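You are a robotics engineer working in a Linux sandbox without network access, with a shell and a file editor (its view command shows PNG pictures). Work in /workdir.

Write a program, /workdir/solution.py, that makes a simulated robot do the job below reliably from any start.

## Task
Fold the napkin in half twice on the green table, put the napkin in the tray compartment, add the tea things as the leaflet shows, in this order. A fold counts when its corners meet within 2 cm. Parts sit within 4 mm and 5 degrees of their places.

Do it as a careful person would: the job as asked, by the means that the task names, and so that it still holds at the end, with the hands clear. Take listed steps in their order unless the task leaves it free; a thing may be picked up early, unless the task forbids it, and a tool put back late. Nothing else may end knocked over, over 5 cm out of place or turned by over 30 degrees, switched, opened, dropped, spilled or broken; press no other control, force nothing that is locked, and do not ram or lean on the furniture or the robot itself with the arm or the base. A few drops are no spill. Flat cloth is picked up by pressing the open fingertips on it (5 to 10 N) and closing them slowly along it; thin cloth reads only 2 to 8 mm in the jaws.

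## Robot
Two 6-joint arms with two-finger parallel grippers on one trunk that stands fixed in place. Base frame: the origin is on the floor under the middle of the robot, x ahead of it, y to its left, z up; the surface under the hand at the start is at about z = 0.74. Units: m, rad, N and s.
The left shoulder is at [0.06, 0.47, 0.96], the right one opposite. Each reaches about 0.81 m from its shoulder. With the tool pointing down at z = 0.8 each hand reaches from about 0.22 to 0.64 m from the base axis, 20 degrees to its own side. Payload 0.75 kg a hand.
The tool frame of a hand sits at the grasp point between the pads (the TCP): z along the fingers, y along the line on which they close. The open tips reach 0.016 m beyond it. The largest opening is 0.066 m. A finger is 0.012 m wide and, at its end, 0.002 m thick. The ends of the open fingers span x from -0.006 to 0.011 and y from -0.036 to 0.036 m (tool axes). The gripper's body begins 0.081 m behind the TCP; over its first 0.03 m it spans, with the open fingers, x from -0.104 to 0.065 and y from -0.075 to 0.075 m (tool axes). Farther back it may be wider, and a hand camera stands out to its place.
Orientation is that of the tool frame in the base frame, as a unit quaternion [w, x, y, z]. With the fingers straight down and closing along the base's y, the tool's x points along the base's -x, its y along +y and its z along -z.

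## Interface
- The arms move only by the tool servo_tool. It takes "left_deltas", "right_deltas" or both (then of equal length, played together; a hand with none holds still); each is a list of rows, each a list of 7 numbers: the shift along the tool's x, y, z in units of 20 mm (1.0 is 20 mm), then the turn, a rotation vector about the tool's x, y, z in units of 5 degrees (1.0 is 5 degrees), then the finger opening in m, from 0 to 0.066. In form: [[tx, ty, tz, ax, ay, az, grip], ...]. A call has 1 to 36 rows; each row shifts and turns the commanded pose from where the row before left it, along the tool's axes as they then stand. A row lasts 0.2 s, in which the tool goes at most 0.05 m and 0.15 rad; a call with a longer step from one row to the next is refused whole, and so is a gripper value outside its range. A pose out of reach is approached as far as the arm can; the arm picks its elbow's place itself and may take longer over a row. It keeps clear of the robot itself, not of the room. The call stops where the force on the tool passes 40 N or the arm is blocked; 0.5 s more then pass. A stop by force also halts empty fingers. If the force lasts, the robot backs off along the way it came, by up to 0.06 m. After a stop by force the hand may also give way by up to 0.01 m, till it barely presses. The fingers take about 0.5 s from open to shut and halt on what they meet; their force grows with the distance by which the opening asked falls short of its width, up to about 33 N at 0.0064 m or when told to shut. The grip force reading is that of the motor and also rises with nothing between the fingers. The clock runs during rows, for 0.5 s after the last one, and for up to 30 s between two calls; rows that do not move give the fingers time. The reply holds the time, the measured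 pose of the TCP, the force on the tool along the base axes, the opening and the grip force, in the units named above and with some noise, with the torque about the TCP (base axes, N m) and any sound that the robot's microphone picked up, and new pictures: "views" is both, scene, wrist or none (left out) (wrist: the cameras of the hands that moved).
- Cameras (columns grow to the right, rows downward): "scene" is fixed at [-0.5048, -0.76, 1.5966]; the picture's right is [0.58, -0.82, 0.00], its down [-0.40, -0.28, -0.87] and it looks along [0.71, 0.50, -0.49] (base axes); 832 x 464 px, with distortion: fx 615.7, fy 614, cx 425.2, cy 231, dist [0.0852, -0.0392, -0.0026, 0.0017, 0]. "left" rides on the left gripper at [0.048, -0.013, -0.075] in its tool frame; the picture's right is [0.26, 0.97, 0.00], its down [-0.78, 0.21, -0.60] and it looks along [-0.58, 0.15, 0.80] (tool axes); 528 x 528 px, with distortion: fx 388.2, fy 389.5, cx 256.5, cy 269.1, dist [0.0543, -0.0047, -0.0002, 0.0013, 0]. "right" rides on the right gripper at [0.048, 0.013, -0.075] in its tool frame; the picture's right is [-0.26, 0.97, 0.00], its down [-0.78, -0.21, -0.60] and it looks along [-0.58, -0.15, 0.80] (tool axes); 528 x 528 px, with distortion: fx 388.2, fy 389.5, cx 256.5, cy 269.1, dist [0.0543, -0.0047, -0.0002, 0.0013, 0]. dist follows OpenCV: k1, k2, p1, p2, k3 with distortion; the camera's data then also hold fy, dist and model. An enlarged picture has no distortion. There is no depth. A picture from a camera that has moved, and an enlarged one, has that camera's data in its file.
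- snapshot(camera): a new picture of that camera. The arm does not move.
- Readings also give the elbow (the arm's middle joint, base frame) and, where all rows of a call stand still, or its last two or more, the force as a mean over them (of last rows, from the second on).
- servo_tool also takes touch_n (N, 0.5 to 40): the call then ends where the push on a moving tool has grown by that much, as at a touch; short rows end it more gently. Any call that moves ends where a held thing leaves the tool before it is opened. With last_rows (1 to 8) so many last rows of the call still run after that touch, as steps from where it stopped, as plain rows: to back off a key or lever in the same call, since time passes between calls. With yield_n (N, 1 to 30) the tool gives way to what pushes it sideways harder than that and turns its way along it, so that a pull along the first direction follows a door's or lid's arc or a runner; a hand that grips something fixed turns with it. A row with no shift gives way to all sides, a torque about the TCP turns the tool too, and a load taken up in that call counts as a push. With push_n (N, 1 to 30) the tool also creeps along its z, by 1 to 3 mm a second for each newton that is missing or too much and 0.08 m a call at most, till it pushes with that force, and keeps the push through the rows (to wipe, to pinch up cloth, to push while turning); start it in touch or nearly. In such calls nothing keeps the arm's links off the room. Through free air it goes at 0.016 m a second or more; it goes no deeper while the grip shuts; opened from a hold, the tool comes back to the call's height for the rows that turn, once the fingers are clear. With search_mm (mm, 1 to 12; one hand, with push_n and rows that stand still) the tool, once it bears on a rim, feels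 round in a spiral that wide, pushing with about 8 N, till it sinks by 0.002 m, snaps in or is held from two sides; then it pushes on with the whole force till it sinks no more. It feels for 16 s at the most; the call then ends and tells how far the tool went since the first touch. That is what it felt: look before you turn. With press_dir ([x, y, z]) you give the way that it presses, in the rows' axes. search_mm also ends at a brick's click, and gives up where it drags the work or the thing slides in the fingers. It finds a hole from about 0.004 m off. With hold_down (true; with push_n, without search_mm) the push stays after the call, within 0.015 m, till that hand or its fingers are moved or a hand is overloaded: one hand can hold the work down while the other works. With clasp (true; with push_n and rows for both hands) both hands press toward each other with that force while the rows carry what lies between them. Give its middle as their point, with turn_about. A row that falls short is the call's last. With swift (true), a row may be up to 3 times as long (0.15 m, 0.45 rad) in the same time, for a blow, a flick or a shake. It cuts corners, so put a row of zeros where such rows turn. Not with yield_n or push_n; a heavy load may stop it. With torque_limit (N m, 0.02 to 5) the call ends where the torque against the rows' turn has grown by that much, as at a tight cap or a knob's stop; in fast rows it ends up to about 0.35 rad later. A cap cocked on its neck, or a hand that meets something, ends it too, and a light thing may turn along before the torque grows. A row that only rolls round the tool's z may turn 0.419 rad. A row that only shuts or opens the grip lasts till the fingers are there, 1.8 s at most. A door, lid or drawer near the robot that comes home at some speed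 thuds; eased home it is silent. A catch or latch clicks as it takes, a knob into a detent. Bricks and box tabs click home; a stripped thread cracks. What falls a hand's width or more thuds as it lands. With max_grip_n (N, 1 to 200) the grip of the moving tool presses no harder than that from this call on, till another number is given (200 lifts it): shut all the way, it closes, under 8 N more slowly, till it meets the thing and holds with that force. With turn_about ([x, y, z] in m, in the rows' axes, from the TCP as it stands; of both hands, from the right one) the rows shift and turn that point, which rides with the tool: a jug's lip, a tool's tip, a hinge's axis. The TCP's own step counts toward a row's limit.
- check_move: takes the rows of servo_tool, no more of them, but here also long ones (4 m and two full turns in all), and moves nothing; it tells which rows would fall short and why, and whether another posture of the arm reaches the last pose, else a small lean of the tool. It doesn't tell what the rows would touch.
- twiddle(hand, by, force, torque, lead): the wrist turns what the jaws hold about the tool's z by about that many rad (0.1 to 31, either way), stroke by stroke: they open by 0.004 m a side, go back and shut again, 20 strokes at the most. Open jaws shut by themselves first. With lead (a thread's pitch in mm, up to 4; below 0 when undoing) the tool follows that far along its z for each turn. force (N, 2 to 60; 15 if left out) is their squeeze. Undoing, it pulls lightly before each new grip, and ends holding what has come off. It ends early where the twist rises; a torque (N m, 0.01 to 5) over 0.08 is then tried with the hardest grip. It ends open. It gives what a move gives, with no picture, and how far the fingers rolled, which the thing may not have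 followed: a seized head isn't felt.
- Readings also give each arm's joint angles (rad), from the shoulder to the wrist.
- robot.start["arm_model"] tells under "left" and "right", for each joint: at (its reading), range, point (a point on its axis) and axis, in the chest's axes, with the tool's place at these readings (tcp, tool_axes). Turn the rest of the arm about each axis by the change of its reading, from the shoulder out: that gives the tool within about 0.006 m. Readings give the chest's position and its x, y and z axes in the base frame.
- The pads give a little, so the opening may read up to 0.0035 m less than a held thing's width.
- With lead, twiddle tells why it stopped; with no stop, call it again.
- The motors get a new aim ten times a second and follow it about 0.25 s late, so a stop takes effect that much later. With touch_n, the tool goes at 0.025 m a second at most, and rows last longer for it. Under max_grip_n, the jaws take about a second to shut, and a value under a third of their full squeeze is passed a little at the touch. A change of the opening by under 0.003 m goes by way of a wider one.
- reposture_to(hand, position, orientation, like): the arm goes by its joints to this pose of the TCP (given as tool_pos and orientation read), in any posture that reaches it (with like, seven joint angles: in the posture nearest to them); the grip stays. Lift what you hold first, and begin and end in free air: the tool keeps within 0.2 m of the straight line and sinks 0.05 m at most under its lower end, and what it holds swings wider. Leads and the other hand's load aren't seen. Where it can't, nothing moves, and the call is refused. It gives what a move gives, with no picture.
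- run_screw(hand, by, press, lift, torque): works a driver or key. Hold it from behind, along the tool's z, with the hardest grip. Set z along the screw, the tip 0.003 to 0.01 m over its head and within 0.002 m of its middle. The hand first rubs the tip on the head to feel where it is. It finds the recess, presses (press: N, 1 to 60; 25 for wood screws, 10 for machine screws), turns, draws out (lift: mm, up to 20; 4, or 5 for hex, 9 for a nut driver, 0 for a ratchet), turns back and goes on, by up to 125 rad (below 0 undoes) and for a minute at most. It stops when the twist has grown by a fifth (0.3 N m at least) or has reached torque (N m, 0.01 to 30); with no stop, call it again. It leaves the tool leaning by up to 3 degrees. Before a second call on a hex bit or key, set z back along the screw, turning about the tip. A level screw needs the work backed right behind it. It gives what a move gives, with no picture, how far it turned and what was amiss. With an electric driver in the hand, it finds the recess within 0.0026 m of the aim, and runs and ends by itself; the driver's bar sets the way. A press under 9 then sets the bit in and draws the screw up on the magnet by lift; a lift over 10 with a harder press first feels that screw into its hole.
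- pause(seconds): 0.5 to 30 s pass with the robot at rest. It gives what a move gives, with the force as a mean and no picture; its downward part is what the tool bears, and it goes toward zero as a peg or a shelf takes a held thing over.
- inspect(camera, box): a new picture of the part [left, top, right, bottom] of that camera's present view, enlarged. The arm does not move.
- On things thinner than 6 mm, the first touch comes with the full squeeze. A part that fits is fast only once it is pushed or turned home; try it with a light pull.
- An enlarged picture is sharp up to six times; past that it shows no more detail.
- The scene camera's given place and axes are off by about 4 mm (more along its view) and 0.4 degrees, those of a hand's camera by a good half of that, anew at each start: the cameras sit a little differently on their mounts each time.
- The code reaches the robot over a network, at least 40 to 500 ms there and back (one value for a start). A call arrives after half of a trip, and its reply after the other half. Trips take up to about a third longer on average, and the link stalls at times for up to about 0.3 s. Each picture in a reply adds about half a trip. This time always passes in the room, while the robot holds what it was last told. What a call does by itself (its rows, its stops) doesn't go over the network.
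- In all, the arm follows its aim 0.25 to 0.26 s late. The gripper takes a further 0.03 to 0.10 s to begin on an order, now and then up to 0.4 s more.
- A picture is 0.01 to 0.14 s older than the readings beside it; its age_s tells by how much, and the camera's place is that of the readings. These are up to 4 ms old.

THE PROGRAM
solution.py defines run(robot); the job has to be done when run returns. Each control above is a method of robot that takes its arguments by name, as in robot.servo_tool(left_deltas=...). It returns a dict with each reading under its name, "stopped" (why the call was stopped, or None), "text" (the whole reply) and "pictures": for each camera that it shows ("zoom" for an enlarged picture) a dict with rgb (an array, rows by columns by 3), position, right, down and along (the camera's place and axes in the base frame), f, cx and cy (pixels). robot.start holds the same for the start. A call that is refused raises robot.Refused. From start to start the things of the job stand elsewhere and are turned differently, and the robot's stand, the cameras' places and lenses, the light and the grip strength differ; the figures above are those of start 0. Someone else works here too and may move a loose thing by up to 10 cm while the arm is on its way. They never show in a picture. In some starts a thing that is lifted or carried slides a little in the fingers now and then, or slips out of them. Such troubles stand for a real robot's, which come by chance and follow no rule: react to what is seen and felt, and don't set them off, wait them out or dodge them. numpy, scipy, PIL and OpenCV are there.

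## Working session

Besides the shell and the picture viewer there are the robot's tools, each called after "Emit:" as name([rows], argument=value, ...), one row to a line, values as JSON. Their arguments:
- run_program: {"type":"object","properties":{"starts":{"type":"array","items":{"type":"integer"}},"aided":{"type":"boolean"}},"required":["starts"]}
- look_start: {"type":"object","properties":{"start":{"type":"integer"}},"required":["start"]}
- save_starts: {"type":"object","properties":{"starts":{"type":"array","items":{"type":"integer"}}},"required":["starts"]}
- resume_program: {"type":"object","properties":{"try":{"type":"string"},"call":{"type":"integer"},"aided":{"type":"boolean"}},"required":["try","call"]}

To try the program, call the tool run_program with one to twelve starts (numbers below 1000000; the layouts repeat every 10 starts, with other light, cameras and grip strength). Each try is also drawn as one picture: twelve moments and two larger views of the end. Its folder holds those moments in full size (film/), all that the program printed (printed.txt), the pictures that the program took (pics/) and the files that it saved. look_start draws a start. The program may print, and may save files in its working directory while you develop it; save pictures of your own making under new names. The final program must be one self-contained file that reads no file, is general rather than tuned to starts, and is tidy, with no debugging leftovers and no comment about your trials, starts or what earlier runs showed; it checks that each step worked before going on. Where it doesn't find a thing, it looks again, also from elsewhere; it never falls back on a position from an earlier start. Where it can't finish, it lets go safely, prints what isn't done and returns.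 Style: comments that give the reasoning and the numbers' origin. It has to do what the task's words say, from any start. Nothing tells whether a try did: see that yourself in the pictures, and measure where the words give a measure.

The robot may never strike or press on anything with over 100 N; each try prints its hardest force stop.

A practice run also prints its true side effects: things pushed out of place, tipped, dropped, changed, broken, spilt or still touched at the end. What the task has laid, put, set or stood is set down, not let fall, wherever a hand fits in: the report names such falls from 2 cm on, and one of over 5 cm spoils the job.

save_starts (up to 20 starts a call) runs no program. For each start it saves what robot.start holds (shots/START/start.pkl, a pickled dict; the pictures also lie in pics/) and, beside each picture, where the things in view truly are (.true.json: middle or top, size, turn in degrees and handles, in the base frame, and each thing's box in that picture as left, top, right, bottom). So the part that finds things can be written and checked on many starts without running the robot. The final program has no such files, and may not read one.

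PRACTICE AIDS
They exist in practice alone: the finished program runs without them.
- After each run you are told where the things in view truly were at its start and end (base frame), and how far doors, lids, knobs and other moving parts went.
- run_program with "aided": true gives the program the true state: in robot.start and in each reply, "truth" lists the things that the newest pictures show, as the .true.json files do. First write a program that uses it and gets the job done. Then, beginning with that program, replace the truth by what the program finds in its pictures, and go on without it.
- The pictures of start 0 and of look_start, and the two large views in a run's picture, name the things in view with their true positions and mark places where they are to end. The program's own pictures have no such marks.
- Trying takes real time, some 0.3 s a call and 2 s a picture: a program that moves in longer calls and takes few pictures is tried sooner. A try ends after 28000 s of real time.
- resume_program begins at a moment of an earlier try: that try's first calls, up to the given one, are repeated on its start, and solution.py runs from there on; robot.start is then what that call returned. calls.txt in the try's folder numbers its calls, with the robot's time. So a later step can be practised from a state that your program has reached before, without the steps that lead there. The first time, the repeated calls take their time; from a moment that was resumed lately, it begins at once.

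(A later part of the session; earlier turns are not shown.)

View /tmp/a.png

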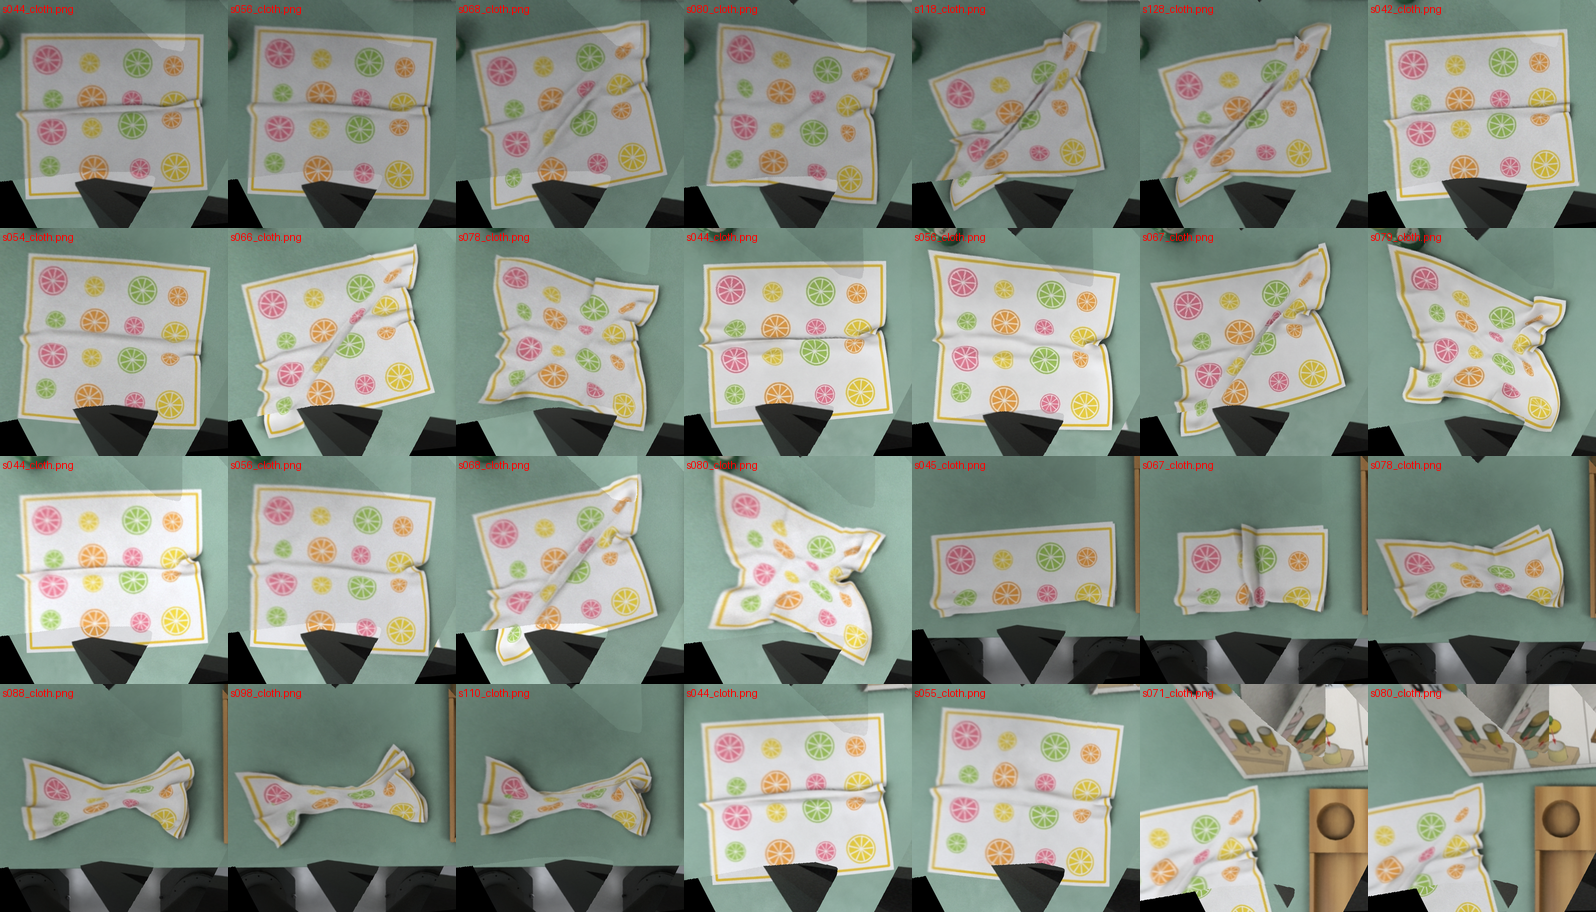

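```bash
cd /workdir/dev; wc -l src/*.py; cat src/f_napkin.py
```

```text
   160 src/a_geom.py
   386 src/b_arm.py
   178 src/c_calib.py
   248 src/d_see.py
    61 src/e_tray.py
   401 src/f_napkin.py
   443 src/g_tea.py
    45 src/h_run.py
  1922 total


# ---------------------------------------------------------------- the napkin
#
# Pinching crumples this cloth, so corners are never pinched. Both hands pinch the line of the
# fold and lift it until the halves hang side by side, which brings their corners together.
# Then they draw it along while they lower it, so that it comes to lie from the corners on.

NAPKIN = 0.32                            # its side
TOE = np.array([0.008, 0.0, 0.0156])     # the corner of a fingertip that a leaning hand stands on
# Least readings of the jaws: two layers read 1.4 to 1.9 mm, and four read 2.0 to 2.4 mm.
TWO_LAYERS, FOUR_LAYERS = 0.0008, 0.00195


class Cloth:
    """The smallest rectangle round the napkin, and the views that show it there."""

    def __init__(self, grid, outline, views):
        cell, size, angle = cv2.minAreaRect(outline)
        self.outline = points = grid.point(outline)
        self.views = views
        self.pleated = False     # whether a failed pinch has gathered it up since
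        # The far corners are the ones that have to meet, and they lie flat, unlike a fold.
        left, right = (points[np.argsort(points @ along(wrap(angle, 90) + a))[-5:]].mean(0) for a in (45, -45))
        self.heading = bearing(left - right) - 90 if max(size) * grid.step > 0.25 else wrap(angle, 90)
        self.ahead, self.left = along(self.heading), along(self.heading + 90)
        self.depth, self.width = (np.ptp(points @ way) for way in (self.ahead, self.left))
        self.middle, self.far = grid.point(cell), (left + right) / 2
        self.fill = cv2.contourArea(cv2.convexHull(outline)) / (size[0] * size[1])

    def folds(self):
        """How often it has been neatly folded in half; None if it lies any other way.

        A fold's ridge takes up as much as 3 cm of a half; lying askew adds as much to it, and
        leaves up to a fifth of the rectangle bare."""
        sides = np.array([self.depth, self.width])
        whole, halved = np.abs(sides - NAPKIN + 0.01) < 0.03, np.abs(sides - NAPKIN / 2 + 0.003) < 0.035
        return int(halved.sum()) if (whole | halved).all() and self.fill > 0.78 else None


def outline_cloth(views, middle):
    """The napkin as these views show it on the level of this point, or None."""
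    grid = Grid(middle, 0.33, 0.001)
    pixels = [view.project(grid.points()) for view in views]

    def shown(hues, brightness):
        return np.array([view.sample(p, coloured(view, hues) * view.clear * (view.rgb[..., 1] > brightness)) > 0.5
                         for view, p in zip(views, pixels)])

    seen = shown(" ".join(HUES), -1)
    ground = cv2.morphologyEx(np.uint8(shown("table wood", 60).any(0)), cv2.MORPH_OPEN, grid.disc(0.006))
    if not ground.any():
        return None
    on_table = cv2.erode(cv2.fillConvexPoly(0 * ground, cv2.convexHull(cv2.findNonZero(ground)), 1), grid.disc(0.006))
    # What stands up from the table lands elsewhere in each view, so all of them have to agree.
    white = (shown("grey", 100) | ~seen).all(0) * seen.any(0) * on_table
    # Opening takes off slivers of floor along the table's edge, and closing bridges the 6 mm
    # stripe that parts the hem from the rest.
    white = cv2.morphologyEx(white, cv2.MORPH_OPEN, np.ones((3, 3)))
    white = cv2.morphologyEx(white, cv2.MORPH_CLOSE, grid.disc(0.014))
    printed = shown("yellow lime pink", 0).any(0)
    best, most = None, 400
    for contour in cv2.findContours(white, cv2.RETR_EXTERNAL, cv2.CHAIN_APPROX_NONE)[0]:
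        # The leaflet is white, too, but has far less colour on it.
        if cv2.contourArea(contour) > 4000:
            count = printed[cv2.fillPoly(0 * white, [contour], 1) > 0].sum()
            if count > most:
                best, most = Cloth(grid, contour[:, 0], views), count
    return best


def find_cloth(rig, around, neat=True):
    """Look at the napkin on the table from both sides, till it shows whole in the middle of the views."""
    cloth = None
    for aside in np.array([(0, 0, 0), (0.08, 0, 0), (-0.08, 0.1, 0), (0, -0.2, 0)]):
        around = cloth.middle + aside / 5 if cloth else around + aside
        rig.go({arm: [arm.stretched(around + [-0.05, 0.18 * SIDE[name], 0.24], attitude(-78 * SIDE[name]))]
                for name, arm in rig.arms.items()}, speed=0.2, grip=OPEN, rest=2)
        cloth = outline_cloth([rig.look(name) for name in rig.arms], around)
        if cloth and (cloth.folds() is not None or not neat) and norm(cloth.middle - around) < 0.05:
            return cloth
    raise Trouble("the napkin lies neither flat nor neatly folded" if cloth else "the napkin was not found")


def find_table_edge(cloth):
    """How near the robot (x) the table is seen to reach in front of the napkin."""
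    xs = np.arange(cloth.middle[0] - cloth.depth / 2 - 0.012, 0.1, -0.002)
    points = np.array([[[x, cloth.middle[1] + y, cloth.middle[2]] for y in np.linspace(-0.25, 0.25, 51)] for x in xs])
    green = sum(view.sample(view.project(points), coloured(view, "table") * view.clear * (view.rgb[..., 1] > 70))
                for view in cloth.views)
    return xs[max(np.argmin(np.r_[green.sum(1) > 1.5, False]) - 1, 0)]


def print_shift(cloth, view, point):
    """By how much a hand close above sees the print round a point off where it was surveyed.

    That is the hand's own error here. None if the print doesn't match: it has been moved."""
    grid = Grid(point, 0.1, 0.001)
    images, seen = (np.array(x) for x in zip(*[v.from_above(grid) for v in cloth.views + [view]]))
    hues = np.array([cv2.GaussianBlur(np.diff(np.log(image + 8)), (0, 0), 1.5) for image in images])
    before = (hues[:-1] * seen[:-1, ..., None]).sum(0) / np.maximum(seen[:-1].sum(0), 1)[..., None]
    inner = np.s_[10:-10, 10:-10]
    usable = seen[-1] & (cv2.erode(np.uint8(seen[:-1].any(0)), grid.disc(0.02)) > 0)
    match = np.nan_to_num(cv2.matchTemplate(np.float32(before), hues[-1][inner], cv2.TM_CCOEFF_NORMED,
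                                            mask=np.uint8(usable[inner])), posinf=0, neginf=0)
    _, best, _, cell = cv2.minMaxLoc(cv2.resize(match, None, fx=5, fy=5, interpolation=cv2.INTER_LANCZOS4))
    shift = np.r_[10 - (np.array(cell) - 2) / 5, 0] * grid.step
    NOTE("match", view.camera, best, shift)
    return shift if best > 0.6 and np.abs(shift).max() < 0.009 else None


def on_toe(point, axes):
    return point - axes @ TOE, axes


def touch_down(rig, holds):
    """From just above, set each hand's toes on its (point, axes), without a push."""
    rig.trim({arm: on_toe(point + 0.008 * UP, axes) for arm, (point, axes) in holds.items()}, 0.001, 3)
    rig.move({arm: [on_toe(*hold)] for arm, hold in holds.items()}, speed=0.03, free=False)


def pinch(rig, holds, squeeze, sweep=None, least=TWO_LAYERS):
    """From just above, pinch the cloth at each hand's (point, axes); returns whether all hold enough.

    The hands shift by sweep, if given, while their jaws close."""
    swept = None if sweep is None else {arm: on_toe(point + sweep, axes) for arm, (point, axes) in holds.items()}
    touch_down(rig, holds)
    # The press starts within the 5 to 10 N that the task names, lower for a hand that has to
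    # slide, and gets lighter each time that the closing is stopped.
    for force in (8, 6, 5, 4, 3)[sweep is not None:]:
        rig.press(holds, force)
        rows = max(1, round(max(arm.width for arm in holds) / (0.011 if sweep is None else 0.008)))
        # The robot may take the sliding cloth for a thing that is lost, or friction for a blow.
        if not rig.fingers(holds, 0.0065, rows, 0, swept):
            break
    # The ridge has to be clamped while the fingers still press, or it sinks out of the jaws.
    # Jaws that rub on the table stall at a few newtons, unless their force is named.
    rig.fingers(holds, 0, rest=1, max_grip_n=squeeze)
    rig.press(holds, 0, rest=2)
    NOTE("pinch", [(arm.width, arm.squeeze) for arm in holds])
    if min(arm.width for arm in holds) > least:
        return True
    rig.fingers(holds, 0.008, rest=1, max_grip_n=200)  # any wider would drag the cloth along
    rig.go({arm: [(arm.pose()[0] + 0.03 * UP, arm.pose()[1])] for arm in holds}, speed=0.04, grip=0.03)
    return False


def smooth(rig, before):
    """Pull out the pleat that a failed pinch has left, till both diagonals are as long as before."""
    for slant in (1, -1, 1, -1):
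        cloth, ahead, left = find_cloth(rig, before.middle, neat=False), slant * before.ahead, before.left
        old, new = ([c.outline[np.argmax(side * c.outline @ (ahead + left))] for side in SIDE.values()]
                    for c in (before, cloth))
        NOTE("smooth", norm(old[0] - old[1]), norm(new[0] - new[1]))
        if norm(new[0] - new[1]) > norm(old[0] - old[1]) - 0.008:
            continue
        pull, holds, ends = 0.55 * (old[0] - old[1] - new[0] + new[1]), {}, {}  # half each, and a little for slip
        for (name, arm), corner in zip(rig.arms.items(), new):
            point, heading = corner - SIDE[name] * (0.04 * ahead + 0.05 * left), before.heading - 90 * SIDE[name]
            end = point + SIDE[name] * pull
            holds[arm] = point, arm.stretched(end + 0.06 * UP, attitude(heading, 12), TOE)[1]
            ends[arm] = on_toe(end, holds[arm][1])
        rig.go({arm: [on_toe(point + height * UP, axes) for height in (0.12, 0.016)]
                for arm, (point, axes) in holds.items()}, grip=0.01, rest=1)
        touch_down(rig, holds)
        rig.press(holds, 3)
        rig.move({arm: [end] for arm, end in ends.items()}, speed=0.03, rest=1, free=False)
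        rig.press(holds, 0)
        rig.go({arm: [(position + 0.06 * UP, axes)] for arm, (position, axes) in ends.items()}, speed=0.07)


def fold(rig, cloth, holds, opening, squeeze, shift, run):
    """Fold along the line through the holds. That line is laid down over the run, shifted by shift.

    Returns False, with the napkin not lifted, if it has been moved or could not be pinched."""
    def over(height):
        return {arm: [arm.stretched(point + height * UP, axes, TOE, hinge)] for arm, (point, axes) in holds.items()}

    def path(*stations):
        return {arm: [arm.stretched(point + shift + (share - 1) * run + height * UP,
                                    turn(hinge * np.radians(roll)) @ axes, TOE, hinge)
                      for share, height, roll in stations] for arm, (point, axes) in holds.items()}

    hinge = np.cross(UP, unit(run))
    hang = (NAPKIN - opening) / 2 - 0.005  # what lay under and between the fingers is in the jaws
    # The hems have to graze the table till they trail; landing steeply, they fold under.
    # The hands roll over, so that the ridge in their jaws comes to lie as well.
    lift = path((0, hang + 0.018, 25))
    lay = path((0.1, hang + 0.006, 25), (0.46, hang - 0.014, 25), (0.68, hang - 0.04, 25),
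               (0.86, 0.048, 25), (1, 0.008, 25))
    leave = path((1.06, 0.04, 25), (1.03, 0.09, 5))

    rig.go(over(0.04), grip=opening, speed=0.1, rest=2)
    for arm, (point, axes) in holds.items():
        error = print_shift(cloth, rig.look(arm.name), point)
        if error is None:
            return False
        holds[arm] = point + error, axes
    rig.go(over(0.016), speed=0.1, rest=1)
    if not pinch(rig, holds, squeeze):
        rig.go(over(0.06), speed=0.07)
        cloth.pleated = True
        return False
    rig.go({arm: rise + lift[arm] for arm, rise in over(0.08).items()}, speed=0.07, rest=2)
    NOTE("up", [(arm.width, arm.squeeze) for arm in holds])
    rig.go(lay, speed=0.06, rest=1)
    NOTE("down", [(arm.width, arm.squeeze) for arm in holds])
    rig.fingers(holds, 0.02, rows=2, max_grip_n=200)  # any wider would push the layers apart
    rig.go(leave, speed=0.08)
    return True


def fold_first(rig, cloth):
    """Fold the far half onto the near one; returns where the napkin then is."""
    # The second fold needs both hands on one line, so the half is laid midway between the
    # shoulders, and as near them as the table's edge and the robot's platform (0.31 m) allow.
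    end = np.array([max(find_table_edge(cloth) + 0.03, 0.315), 0, rig.table])
    # The second fold draws the lower layer's corners back by about 5 mm, so that gets more length.
    # If its right hem stuck out, the table would catch it there and drag it out; a line turned
    # by 0.3 degrees covers that hem by 2 mm.
    line, holds = cloth.middle + 0.0025 * cloth.ahead, {}
    for name, arm in rig.arms.items():
        point = line + SIDE[name] * (cloth.width / 2 - 0.045) * along(cloth.heading + 90.3)
        heading = cloth.heading - 90 * SIDE[name]
        holds[arm] = point, attitude(heading, max(12, arm.least_lean([point + 0.08 * UP], heading) or 0))
    rig.go({arm: [arm.stretched(point + 0.12 * UP, axes)] for arm, (point, axes) in holds.items()})
    # A single layer makes a thin ridge, which needs a hard squeeze (25 N) to stay in the jaws.
    done = fold(rig, cloth, holds, 0.045, 25, end - cloth.middle, -0.27 * cloth.ahead)
    return end + [0.07, 0, 0] if done else cloth.middle


def fold_second(rig, cloth):
    """Fold the left half onto the right one; returns where the napkin then is."""
    far, near = (cloth.far - inset * cloth.ahead for inset in (0.028, 0.122))
    # With 35 degrees more lean, the near hand's camera box fits under the far hand's wrist.
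    # Beyond 48 degrees, its camera would touch the table.
    lean = min(rig.right.least_lean([far + 0.02 * UP], cloth.heading) or 0, 15)
    holds = {rig.right: (far, attitude(cloth.heading, lean)),
             rig.left: (near, attitude(cloth.heading, min(lean + 35, 48)))}
    beside = on_toe(near + [0, 0.22, 0.16], holds[rig.left][1])
    rig.go({rig.left: [beside]}, speed=0.2)
    rig.go({rig.right: [rig.right.stretched(far + 0.06 * UP, holds[rig.right][1], TOE, cloth.ahead)]})
    rig.go({rig.left: [on_toe(near + [-0.015, 0, 0.06], holds[rig.left][1])]})
    # The fold comes to lie right of the middle, on its way to the tray. Only jaws opened all the
    # way gather up enough of the inner layer, and a squeeze of much over 11 N presses it out again.
    end = np.array([cloth.middle[0], -0.075, rig.table])
    done = fold(rig, cloth, holds, OPEN, 11, end - cloth.middle, -0.23 * cloth.left)
    # The hands overlap from above, so they part on the level before they rise.
    (p, r), (q, s) = rig.left.pose(), rig.right.pose()
    rig.go({rig.left: [(p + [-0.015, 0.04, 0], r), beside],
            rig.right: [(q + [0, -0.04, 0.01], s), (q + [0, -0.12, 0.08], s)]})
    return end + 0.065 * cloth.left if done else cloth.middle


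def uncovered(view):
    """1 where a view shows table or tray. Against the light, the wood's hue pales to (0.19, -0.19)."""
    red, blue = (view.logs[..., k] - view.logs[..., 1] for k in (0, 2))
    return np.maximum(coloured(view, "table wood"), np.hypot(red - 0.19, blue + 0.19) < 0.1)


def outermost_corners(views, around, heading):
    """Of the napkin's corners near a point, the two farthest to the left and right of the heading."""
    grid = Grid(around, 0.045, 0.0004)
    bare, seen = np.max([[view.sample(view.project(grid.points()), mask * view.clear)
                          for mask in (uncovered(view), 1)] for view in views], 0)
    # Closing takes out the thin pale lines of the print that have the table's hue.
    cloth = cv2.morphologyEx(np.float32(cv2.GaussianBlur(bare, (0, 0), 1) < 0.5), cv2.MORPH_CLOSE, grid.disc(0.003))
    outline = largest_patch(cloth)
    if outline is None:
        return None
    # Round a point of a hem, half is cloth; round a corner, only a quarter.
    disc = grid.disc(0.008)
    sharp = (cv2.filter2D(cloth, -1, disc / disc.sum()) < 0.41) & (cv2.erode(seen, disc, borderValue=0) > 0.99)
    corners = grid.point(outline[sharp[outline[:, 1], outline[:, 0]]])
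    order = np.argsort(corners @ along(heading + 90))
    return [np.median(corners[end], 0) for end in (order[-3:], order[:3])] if len(order) else None


def square_corners(rig, cloth, aside=45, within=0.015, tries=4):
    """Slide corners together if the layers have fanned out; returns whether they had.

    The napkin's own four lie 45 degrees aside from its heading. Of the 2 cm allowed, 5 mm are
    kept in hand for those that the outline doesn't show."""
    arm, heading, gaps = rig.right, cloth.heading + aside, []
    middle = cloth.outline[np.argmax(cloth.outline @ along(heading))]
    for tries_left in range(tries, -1, -1):
        views = []
        # Seen along its length, a hem is in its true place even if it stands up. Starting with
        # the view to the left keeps the wrist from turning the wrong way round.
        for way in sorted((heading - 40, heading + 40), key=lambda way: abs(way - 90)):
            over = middle - 0.035 * along(way) + 0.07 * UP
            rig.go({arm: [arm.stretched(over, attitude(way, 10), TOE)]}, grip=OPEN, rest=2)
            views.append(rig.look(arm.name))
        corners = outermost_corners(views, middle, heading)
        if corners is None:
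            middle = middle + 0.015 * along(heading + 90 * tries_left)
            continue
        gaps.append(norm(corners[0] - corners[1]))
        NOTE("corners", corners[0], corners[1], gaps[-1])
        if gaps[-1] < within or not tries_left:
            break
        # Each toe stands on the very hem beside its corner, where no other layer lies under it,
        # and the lean keeps the heels off the upper layers.
        left, right = (corner - 0.0065 * along(heading + side) for corner, side in zip(corners, (-32, 32)))
        middle, opening = (left + right) / 2, min(norm(left - right) - 0.003, OPEN)
        over = arm.stretched(middle + 0.016 * UP, attitude(bearing(left - right) - 90, 30), TOE, unit(left - right))
        rig.go({arm: [over]}, speed=0.1, grip=opening, rest=1)
        touch_down(rig, {arm: (middle, over[1])})
        rig.press([arm], 4)
        NOTE2("squaring", rig, "a")
        rig.fingers([arm], opening - 0.8 * gaps[-1], rows=2, rest=0)
        NOTE2("squaring", rig, "b")
        rig.press([arm], 0)
        rig.go({arm: [over]}, speed=0.06)
    if not gaps or gaps[-1] > 0.02:
        raise Trouble("the napkin's corners are not seen to meet")
    return len(gaps) > 1


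def fold_napkin(rig, around):
    """Fold the napkin twice; returns it as it then lies."""
    for _ in range(7):
        cloth = find_cloth(rig, around)
        NOTE("cloth", cloth.middle, cloth.heading, cloth.depth, cloth.width, cloth.fill, cloth.folds())
        if cloth.folds() == 2:
            rig.park(rig.left)
            return find_cloth(rig, cloth.middle) if square_corners(rig, cloth) else cloth
        around = (fold_first, fold_second)[cloth.folds()](rig, cloth)
        if cloth.pleated:
            smooth(rig, cloth)
    raise Trouble("the napkin could not be pinched")


def draw_napkin(rig, cloth, tray, least):
    """Take the folded napkin by the edge of its last fold and draw it into the compartment."""
    arm = rig.right

    def held(point, roll, slant=0.0):
        hinge = along(cloth.heading + slant)
        return arm.stretched(point, turn(hinge * np.radians(roll)) @ attitude(cloth.heading + slant), TOE, hinge)

    # Held 2 cm toward the first fold, which joins the layers, the napkin trails without fanning out.
    edge = cloth.middle - cloth.width / 2 * cloth.left - 0.02 * cloth.ahead
    edge[2] = rig.table + 0.002 + TRAY_FLOOR * (tray.distance(edge) < 0)
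    rig.go({arm: [held(edge + 0.01 * cloth.left + 0.06 * UP, 6)]}, grip=OPEN, rest=2)
    view = rig.look(arm.name)
    insets = np.arange(-0.02, 0.04, 0.001)  # an earlier pinch leaves a notch in the edge
    across = edge + insets[:, None, None] * cloth.left + np.linspace(-0.008, 0.008, 9)[:, None] * cloth.ahead
    bare = view.sample(view.project(across), uncovered(view)).mean(1)
    NOTE("edge", insets[0] + 0.001 * bare.sum())
    if not 5 < bare.sum() < 55 or print_shift(cloth, view, cloth.middle + 0.003 * UP) is None:
        return
    # One finger pins all four layers 30 mm from the edge and stays there, so they don't shear.
    # The other, rolled down onto the table, sweeps the fold up against it.
    sweep = 0.039 / 2 * cloth.left
    grip = edge + (insets[0] + 0.001 * bare.sum() - 0.009) * cloth.left + sweep
    rig.go({arm: [held(grip + 0.014 * UP, 6)]}, speed=0.1, grip=0.039, rest=1)
    if pinch(rig, {arm: (grip, held(grip, 6)[1])}, 11, sweep, least):
        grip = grip + sweep
        end = tray.point(COMPARTMENT, TRAY_FLOOR) + at_height(grip - cloth.middle, 0) - 0.008 * cloth.left
        # Kept low, most of the napkin stays lying, so that its layers don't fall open. Meeting
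        # the rim squarely, the edge's limp far end would be rolled under, so the napkin is turned
        # about its middle till that end trails and climbs the rim bit by bit.
        stations = (0.07, 0.023, 10), (0.27, 0.038, 30), (0.55, 0.037, 30), (0.93, 0.033, 0), (1, 0.008, 0)
        rig.go({arm: [held(grip + share * (end - grip) + height * UP + 0.001 * slant * cloth.ahead, 30, slant)
                      for share, height, slant in stations if not slant or tray.distance(edge) > 0]},
               speed=0.07, rest=1)
        NOTE("down", arm.width, arm.squeeze)
        rig.fingers([arm], 0.016, rows=2, max_grip_n=200)
        rig.go({arm: [held(end - 0.03 * cloth.left + height * UP, roll) for height, roll in ((0.04, 30), (0.12, 0))]},
               speed=0.1)
    else:
        rig.go({arm: [held(grip + 0.1 * UP, 0)]}, speed=0.1)


def stow_napkin(rig, cloth):
    """Put the folded napkin in the compartment; returns the tray."""
    rig.park(rig.left)
    tray = find_tray(rig)
    # Inner layers that aren't in the jaws may lag behind, so such a grip is only the last resort.
    for least in 2 * [FOUR_LAYERS] + 3 * [TWO_LAYERS]:
        draw_napkin(rig, cloth, tray, least)
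        tray = find_tray(rig, tray)
        floor = tray.point(COMPARTMENT, TRAY_FLOOR)
        seen = outline_cloth([tray.view], floor)
        if seen and tray.distance(seen.middle) < 0:
            cloth = seen
            NOTE("stowed", cloth.middle - floor, cloth.heading, cloth.depth, cloth.width, cloth.fill, cloth.folds())
            if cloth.folds() != 2:
                raise Trouble("the napkin came undone on its way into the tray")
            if np.abs(tray.place(cloth.outline) - COMPARTMENT).max() < COMPARTMENT_SIDE / 2 + 0.004:
                try:             # the two ends of the first fold are corners of the second, too
                    square_corners(rig, cloth, 135, 0.018, 1)
                except Trouble as why:
                    print(f"The ends of the first fold may lie apart: {why}.")
                square_corners(rig, cloth)
                return tray
        else:
            cloth = find_cloth(rig, at_height(cloth.middle, rig.table))
            rig.park(rig.left)
    raise Trouble("the napkin could not be put in the compartment")
```

```bash
cd /workdir/dev; cat e41b.py; echo ------; cat e37b.py; echo ------; cat hooks.py; echo -----; cat var.sh; cat src/h_run.py
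```

```text
_sq=square_corners
def square_corners(rig,cloth,aside=45,*a):
    if aside>90: LOG('NEAR')
    try: return _sq(rig,cloth,aside,*a)
    finally:
        if aside>90: LOG('FAR')
def main(robot):
    rig=Rig(robot); m=calibrate(rig)
    c=fold_napkin(rig,m); t=stow_napkin(rig,c); find_tray(rig,t)
_pi=pinch; NP=[0]
def pinch(rig,holds,squeeze,*a):
    NP[0]+=1
    if NP[0]==1+round(REC.start['left_tool_pos'][0]*1e4)%2: LOG('FORCED',NP[0]); return _pi(rig,holds,squeeze,None,1)
    return _pi(rig,holds,squeeze,*a)
------
_sq=square_corners
def square_corners(rig,cloth,aside=45,*a):
    if aside>90: LOG('NEAR')
    try: return _sq(rig,cloth,aside,*a)
    finally:
        if aside>90: LOG('FAR')
def main(robot):
    rig=Rig(robot); m=calibrate(rig)
    c=fold_napkin(rig,m); t=stow_napkin(rig,c); find_tray(rig,t)
------
def CORN(tag=''):
    t=REC.truth.get('napkin')
    if t:
        C=np.array(t['own_corners']); LOG(tag,'TRUE',C.mean(0),'top',t['top_z'],'d01,02,03,12,13,23',(1000*np.linalg.norm(C[:,None]-C,axis=2)[np.triu_indices(4,1)]).round(),((C-C.mean(0))[:,:2]*1e3).round().astype(int).tolist())
def TOPS(views,c,tag,half=0.2):
    g=Grid(c,half,half/300); L=[v.from_above(g) for v in views]; im=L[-1][0].copy(); im[~L[-1][1]]=L[0][0][~L[-1][1]]
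    SAVE('s%03d_%s'%(REC.n,tag),np.rot90(im,1)[:,::-1])
_fc=find_cloth
def find_cloth(rig,around,neat=True):
    c=_fc(rig,around,neat); CORN(); 
    if c.folds()!=0 or not neat: TOPS(c.views,c.middle,'cloth',0.12 if c.folds()==2 else 0.2)
    CKPT('n%d'%REC.n,rig,middle=c.middle); return c
_ft=find_tray
def find_tray(rig,*a):
    t=_ft(rig,*a); CORN('tray'); TOPS([t.view],t.middle,'tray'); CKPT('n%d'%REC.n,rig,tray=(t.middle,t.heading)); return t
def WATCH(rig,tag,c,hands=('left',),scene=True):
    if scene: SAVE('s%03d_%s'%(REC.n,tag),rig.look('scene',np.array(c)+UP*0.04,0.17).rgb)
    for h in hands: SAVE('s%03d_%s'%(REC.n,tag+h[0]),rig.look(h).rgb)
    C=np.array(REC.truth['napkin']['own_corners']); T=np.array([a.pose()[0]+a.pose()[1]@TOE for a in (rig.left,rig.right)])
    LOG(tag,'tips',((T-[0,0,.74])*1e3).round().astype(int).tolist(),'C',((C-[0,0,.74])*1e3).round().astype(int).tolist())
TN=dict(zip(SHAPES,['pink tea beaker','steel tea strainer','panda lid','green tea caddy','yellow sugar pot','yellow sugar lid']))
def TRUE(name):
    t=REC.truth[TN[name]]; T=REC.truth['bamboo tea tray']; return 'T %s %s tilt %s yaw %s tray %s %s'%(name,((np.array(t['centre'])-T['centre'])*1e3).round().astype(int).tolist(),t.get('tilt'),t.get('yaw'),T['centre'][:2],T.get('yaw'))
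def WATCH2(rig,name,c,tag):
    if not PAR.get('watch'): return
    SAVE('s%03d_%s'%(REC.n,tag),rig.look('scene',c+0.02*UP,0.09).rgb); LOG(tag,TRUE(name))
_rf=refit
def refit(view,shape,pose,spread,others=()):
    r=_rf(view,shape,pose,spread,others); view.dbg=None; fit_shape(view,shape,r[0],[1e-5]*6,others,.002)
    im=view.drawn=getattr(view,'drawn',view.rgb.copy())
    if view.dbg:
        for e,g in zip(*view.dbg[:2]): cv2.circle(im,tuple(int(x) for x in e.round()),2,(0,0,255) if g else (255,0,0),-1)
    cv2.imwrite('f%03d.jpg'%view.n,np.clip(im,0,255).astype(np.uint8)[...,::-1])
    nm={id(s):n for n,s in SHAPES.items()}
    with open('fits.pkl','ab') as f: _pk.dump((view.n,'/'.join(x.name for x in _tb.extract_stack()[-3:-1]),nm[id(shape)],pose,spread,[(nm[id(s)],p) for s,p in others],r),f)
    return r
def CC(): return (np.array(REC.truth['napkin']['own_corners'])-[0,0,.74])*1e3
def ST(tag,holds=()):
    if 'napkin' in REC.truth: c=CC(); LOG('ST',tag,' '.join('%.1f'%(a.width*1e3) for a in holds),' | '.join('%d,%d,%d'%tuple(x) for x in c[[3,0,1,2]].round()),'=%d'%np.linalg.norm(c[:,None]-c,axis=2).max())
def NOTE2(tag,rig=None,x=None,*a):
    if isinstance(tag,str) and tag=='squaring':
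        ST(x,[rig.right])
        if PAR.get('pic') and x=='a': SAVE('s%03d_k%s'%(REC.n,x),rig.look('right').rgb[40:360,100:420])
_oc=outermost_corners
def outermost_corners(views,m,h):
    r=_oc(views,m,h); ST('look'); g=Grid(m-.01*along(h),.04,.00025); im=np.mean([v.from_above(g)[0] for v in views],0)
    for p in r or []: cv2.circle(im,tuple(int(x) for x in g.cell(p).round()),3,(255,0,0),-1)
    SAVE('s%03d_k'%REC.n,np.rot90(im,1)[:,::-1]); return r
-----
#!/bin/bash
# var.sh body.py "PAR dict" [ckpt] ["'run',call"]
cd /workdir; (cat dev/hooks.py $1; echo "PAR=$2"; [ -n "$4" ] && echo "REPLAY=($4)") > /tmp/exp.py; dev/mk.sh /tmp/exp.py $3


# ---------------------------------------------------------------- the job

def clear_hands(rig, tea):
    """Set down whatever is held, and take the hands away."""
    if tea:
        tea.let_go()
        tea.name = None
        for arm in rig.arms.values():
            tea.to_lookout(arm)
        return
    poses = {arm: arm.pose() for arm in rig.arms.values()}
    pinching = {arm: pose for arm, pose in poses.items() if arm.grip < 0.01}
    rig.press(poses, 0)
    if pinching:                 # the fingertips come down to the level of the tray's rim
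        rig.move({arm: [(at_height(p, min(p[2], rig.table + 0.042)), r)] for arm, (p, r) in pinching.items()}, 0.05)
        rig.fingers(pinching, 0.02, max_grip_n=200)
    rig.go({arm: [arm.stretched(at_height(p, max(p[2], rig.table + 0.1)) + [0, 0.1 * SIDE[arm.name] * k, 0.07 * k], r)
                  for k in (0, 1)] for arm, (p, r) in poses.items()})
    rig.park()


def run(robot):
    rig, tea = Rig(robot), None
    steps = ["fold the napkin twice", "put the napkin in the tray"]
    try:
        cloth = fold_napkin(rig, calibrate(rig))
        steps.pop(0)
        # Where the napkin was folded, the table is then free, and both hands reach it.
        tea = TeaSet(rig, stow_napkin(rig, cloth), np.array([cloth.middle[0] - 0.03, 0, rig.table]))
        steps.pop(0)
        for name in LEAFLET:
            tea.add(name)
        tea.check_all()
        for name in tea.missing():
            tea.add(name)
        print("The napkin is folded and in the tray, and so are the tea things.")
    except (Trouble, robot.Refused) as why:
        steps += [f"add the {name}" for name in (tea.missing() if tea else LEAFLET)]
        print(f"Stopped: {why}. Not done: {', '.join(steps) or 'the last look'}.")
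    try:
        clear_hands(rig, tea)
    except (Trouble, robot.Refused) as why:
        print(f"The hands could not be taken away: {why}.")
```

```bash
cd /workdir; ls -d */ | head; D=$(ls -d */100_*42* 2>/dev/null | head -1); echo $D; ls $D | head -40; grep -v '^ST' $D/printed.txt | head -30; sed -n 25,48p $D/calls.txt | cut -c1-160; cat dev/mk.sh; cat dev/rec.py 2>/dev/null | head -80; ls dev
```

```text
__pycache__/
dev/
pics/
runs/
shots/
start0/
runs/100_start42
calls.pkl
calls.txt
ckpt_n25.txt
ckpt_n44.txt
ckpt_n56.txt
ckpt_n68.txt
ckpt_n80.txt
film
film.png
log.txt
pics
printed.txt
s044_cloth.png
s056_cloth.png
s068_cloth.png
s080_cloth.png
settle.pkl
solution.py
views.pkl
kin lies neither flat nor neatly folded" if cloth else "the napkin was not found")
<run_path>.Trouble: the napkin lies neither flat nor neatly folded

25 39.6 s snapshot
26 41.6 s servo_tool
27 43.7 s servo_tool
28 43.8 s snapshot
29 44.0 s snapshot
30 45.5 s servo_tool
31 46.9 s servo_tool
32 47.9 s servo_tool
33 48.9 s servo_tool
34 50.0 s servo_tool
35 51.4 s servo_tool
36 53.6 s servo_tool
37 59.4 s servo_tool
38 61.0 s servo_tool
39 62.2 s servo_tool
40 63.6 s servo_tool
41 64.9 s servo_tool
42 66.9 s servo_tool
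43 67.0 s snapshot
44 67.2 s snapshot
45 70.8 s servo_tool
46 72.5 s servo_tool
47 73.5 s servo_tool
48 74.5 s servo_tool
#!/bin/bash
# usage: mk.sh experiment.py [checkpoint file]
cd /workdir; cat dev/src/*.py > dev/lib.py; cat dev/lib.py dev/dbg.py $1 > solution.py
[ -n "$2" ] && echo "STATE='$(cat $2)'" >> solution.py
python3 -m py_compile solution.py
M.npy
cal.py
casts.py
cl.py
cl2.py
corners.py
cv.sh
dbg.py
e1.py
e10b.py
e11b.py
e12b.py
e13b.py
e14b.py
e15b.py
e16b.py
e17b.py
e18b.py
e19b.py
e2.py
e20b.py
e21b.py
e22b.py
e23b.py
e24b.py
e25b.py
e26b.py
e27b.py
e28b.py
e29b.py
e3.py
e30b.py
e31b.py
e32b.py
e33b.py
e34b.py
e35b.py
e36b.py
e37b.py
e38b.py
e39b.py
e4.py
e40b.py
e41b.py
e5.py
e6.py
e7.py
e8.py
e9b.py
f.sh
final.py
final_074.py
final_090.py
fit.py
fits.py
heights.py
hooks.py
kt.py
last.sh
lib.py
lib0.py
logs.sh
mk.sh
mont.py
multi.py
off.py
shapetest.py
sing.py
sq.sh
src
src_041
src_050b
src_054
src_064
src_074
src_089
stage2.py
stage3.py
stage4.py
stage5.py
stage6.py
stages.py
sub.py
tp.pkl
truepose.py
undef.py
var.sh
```

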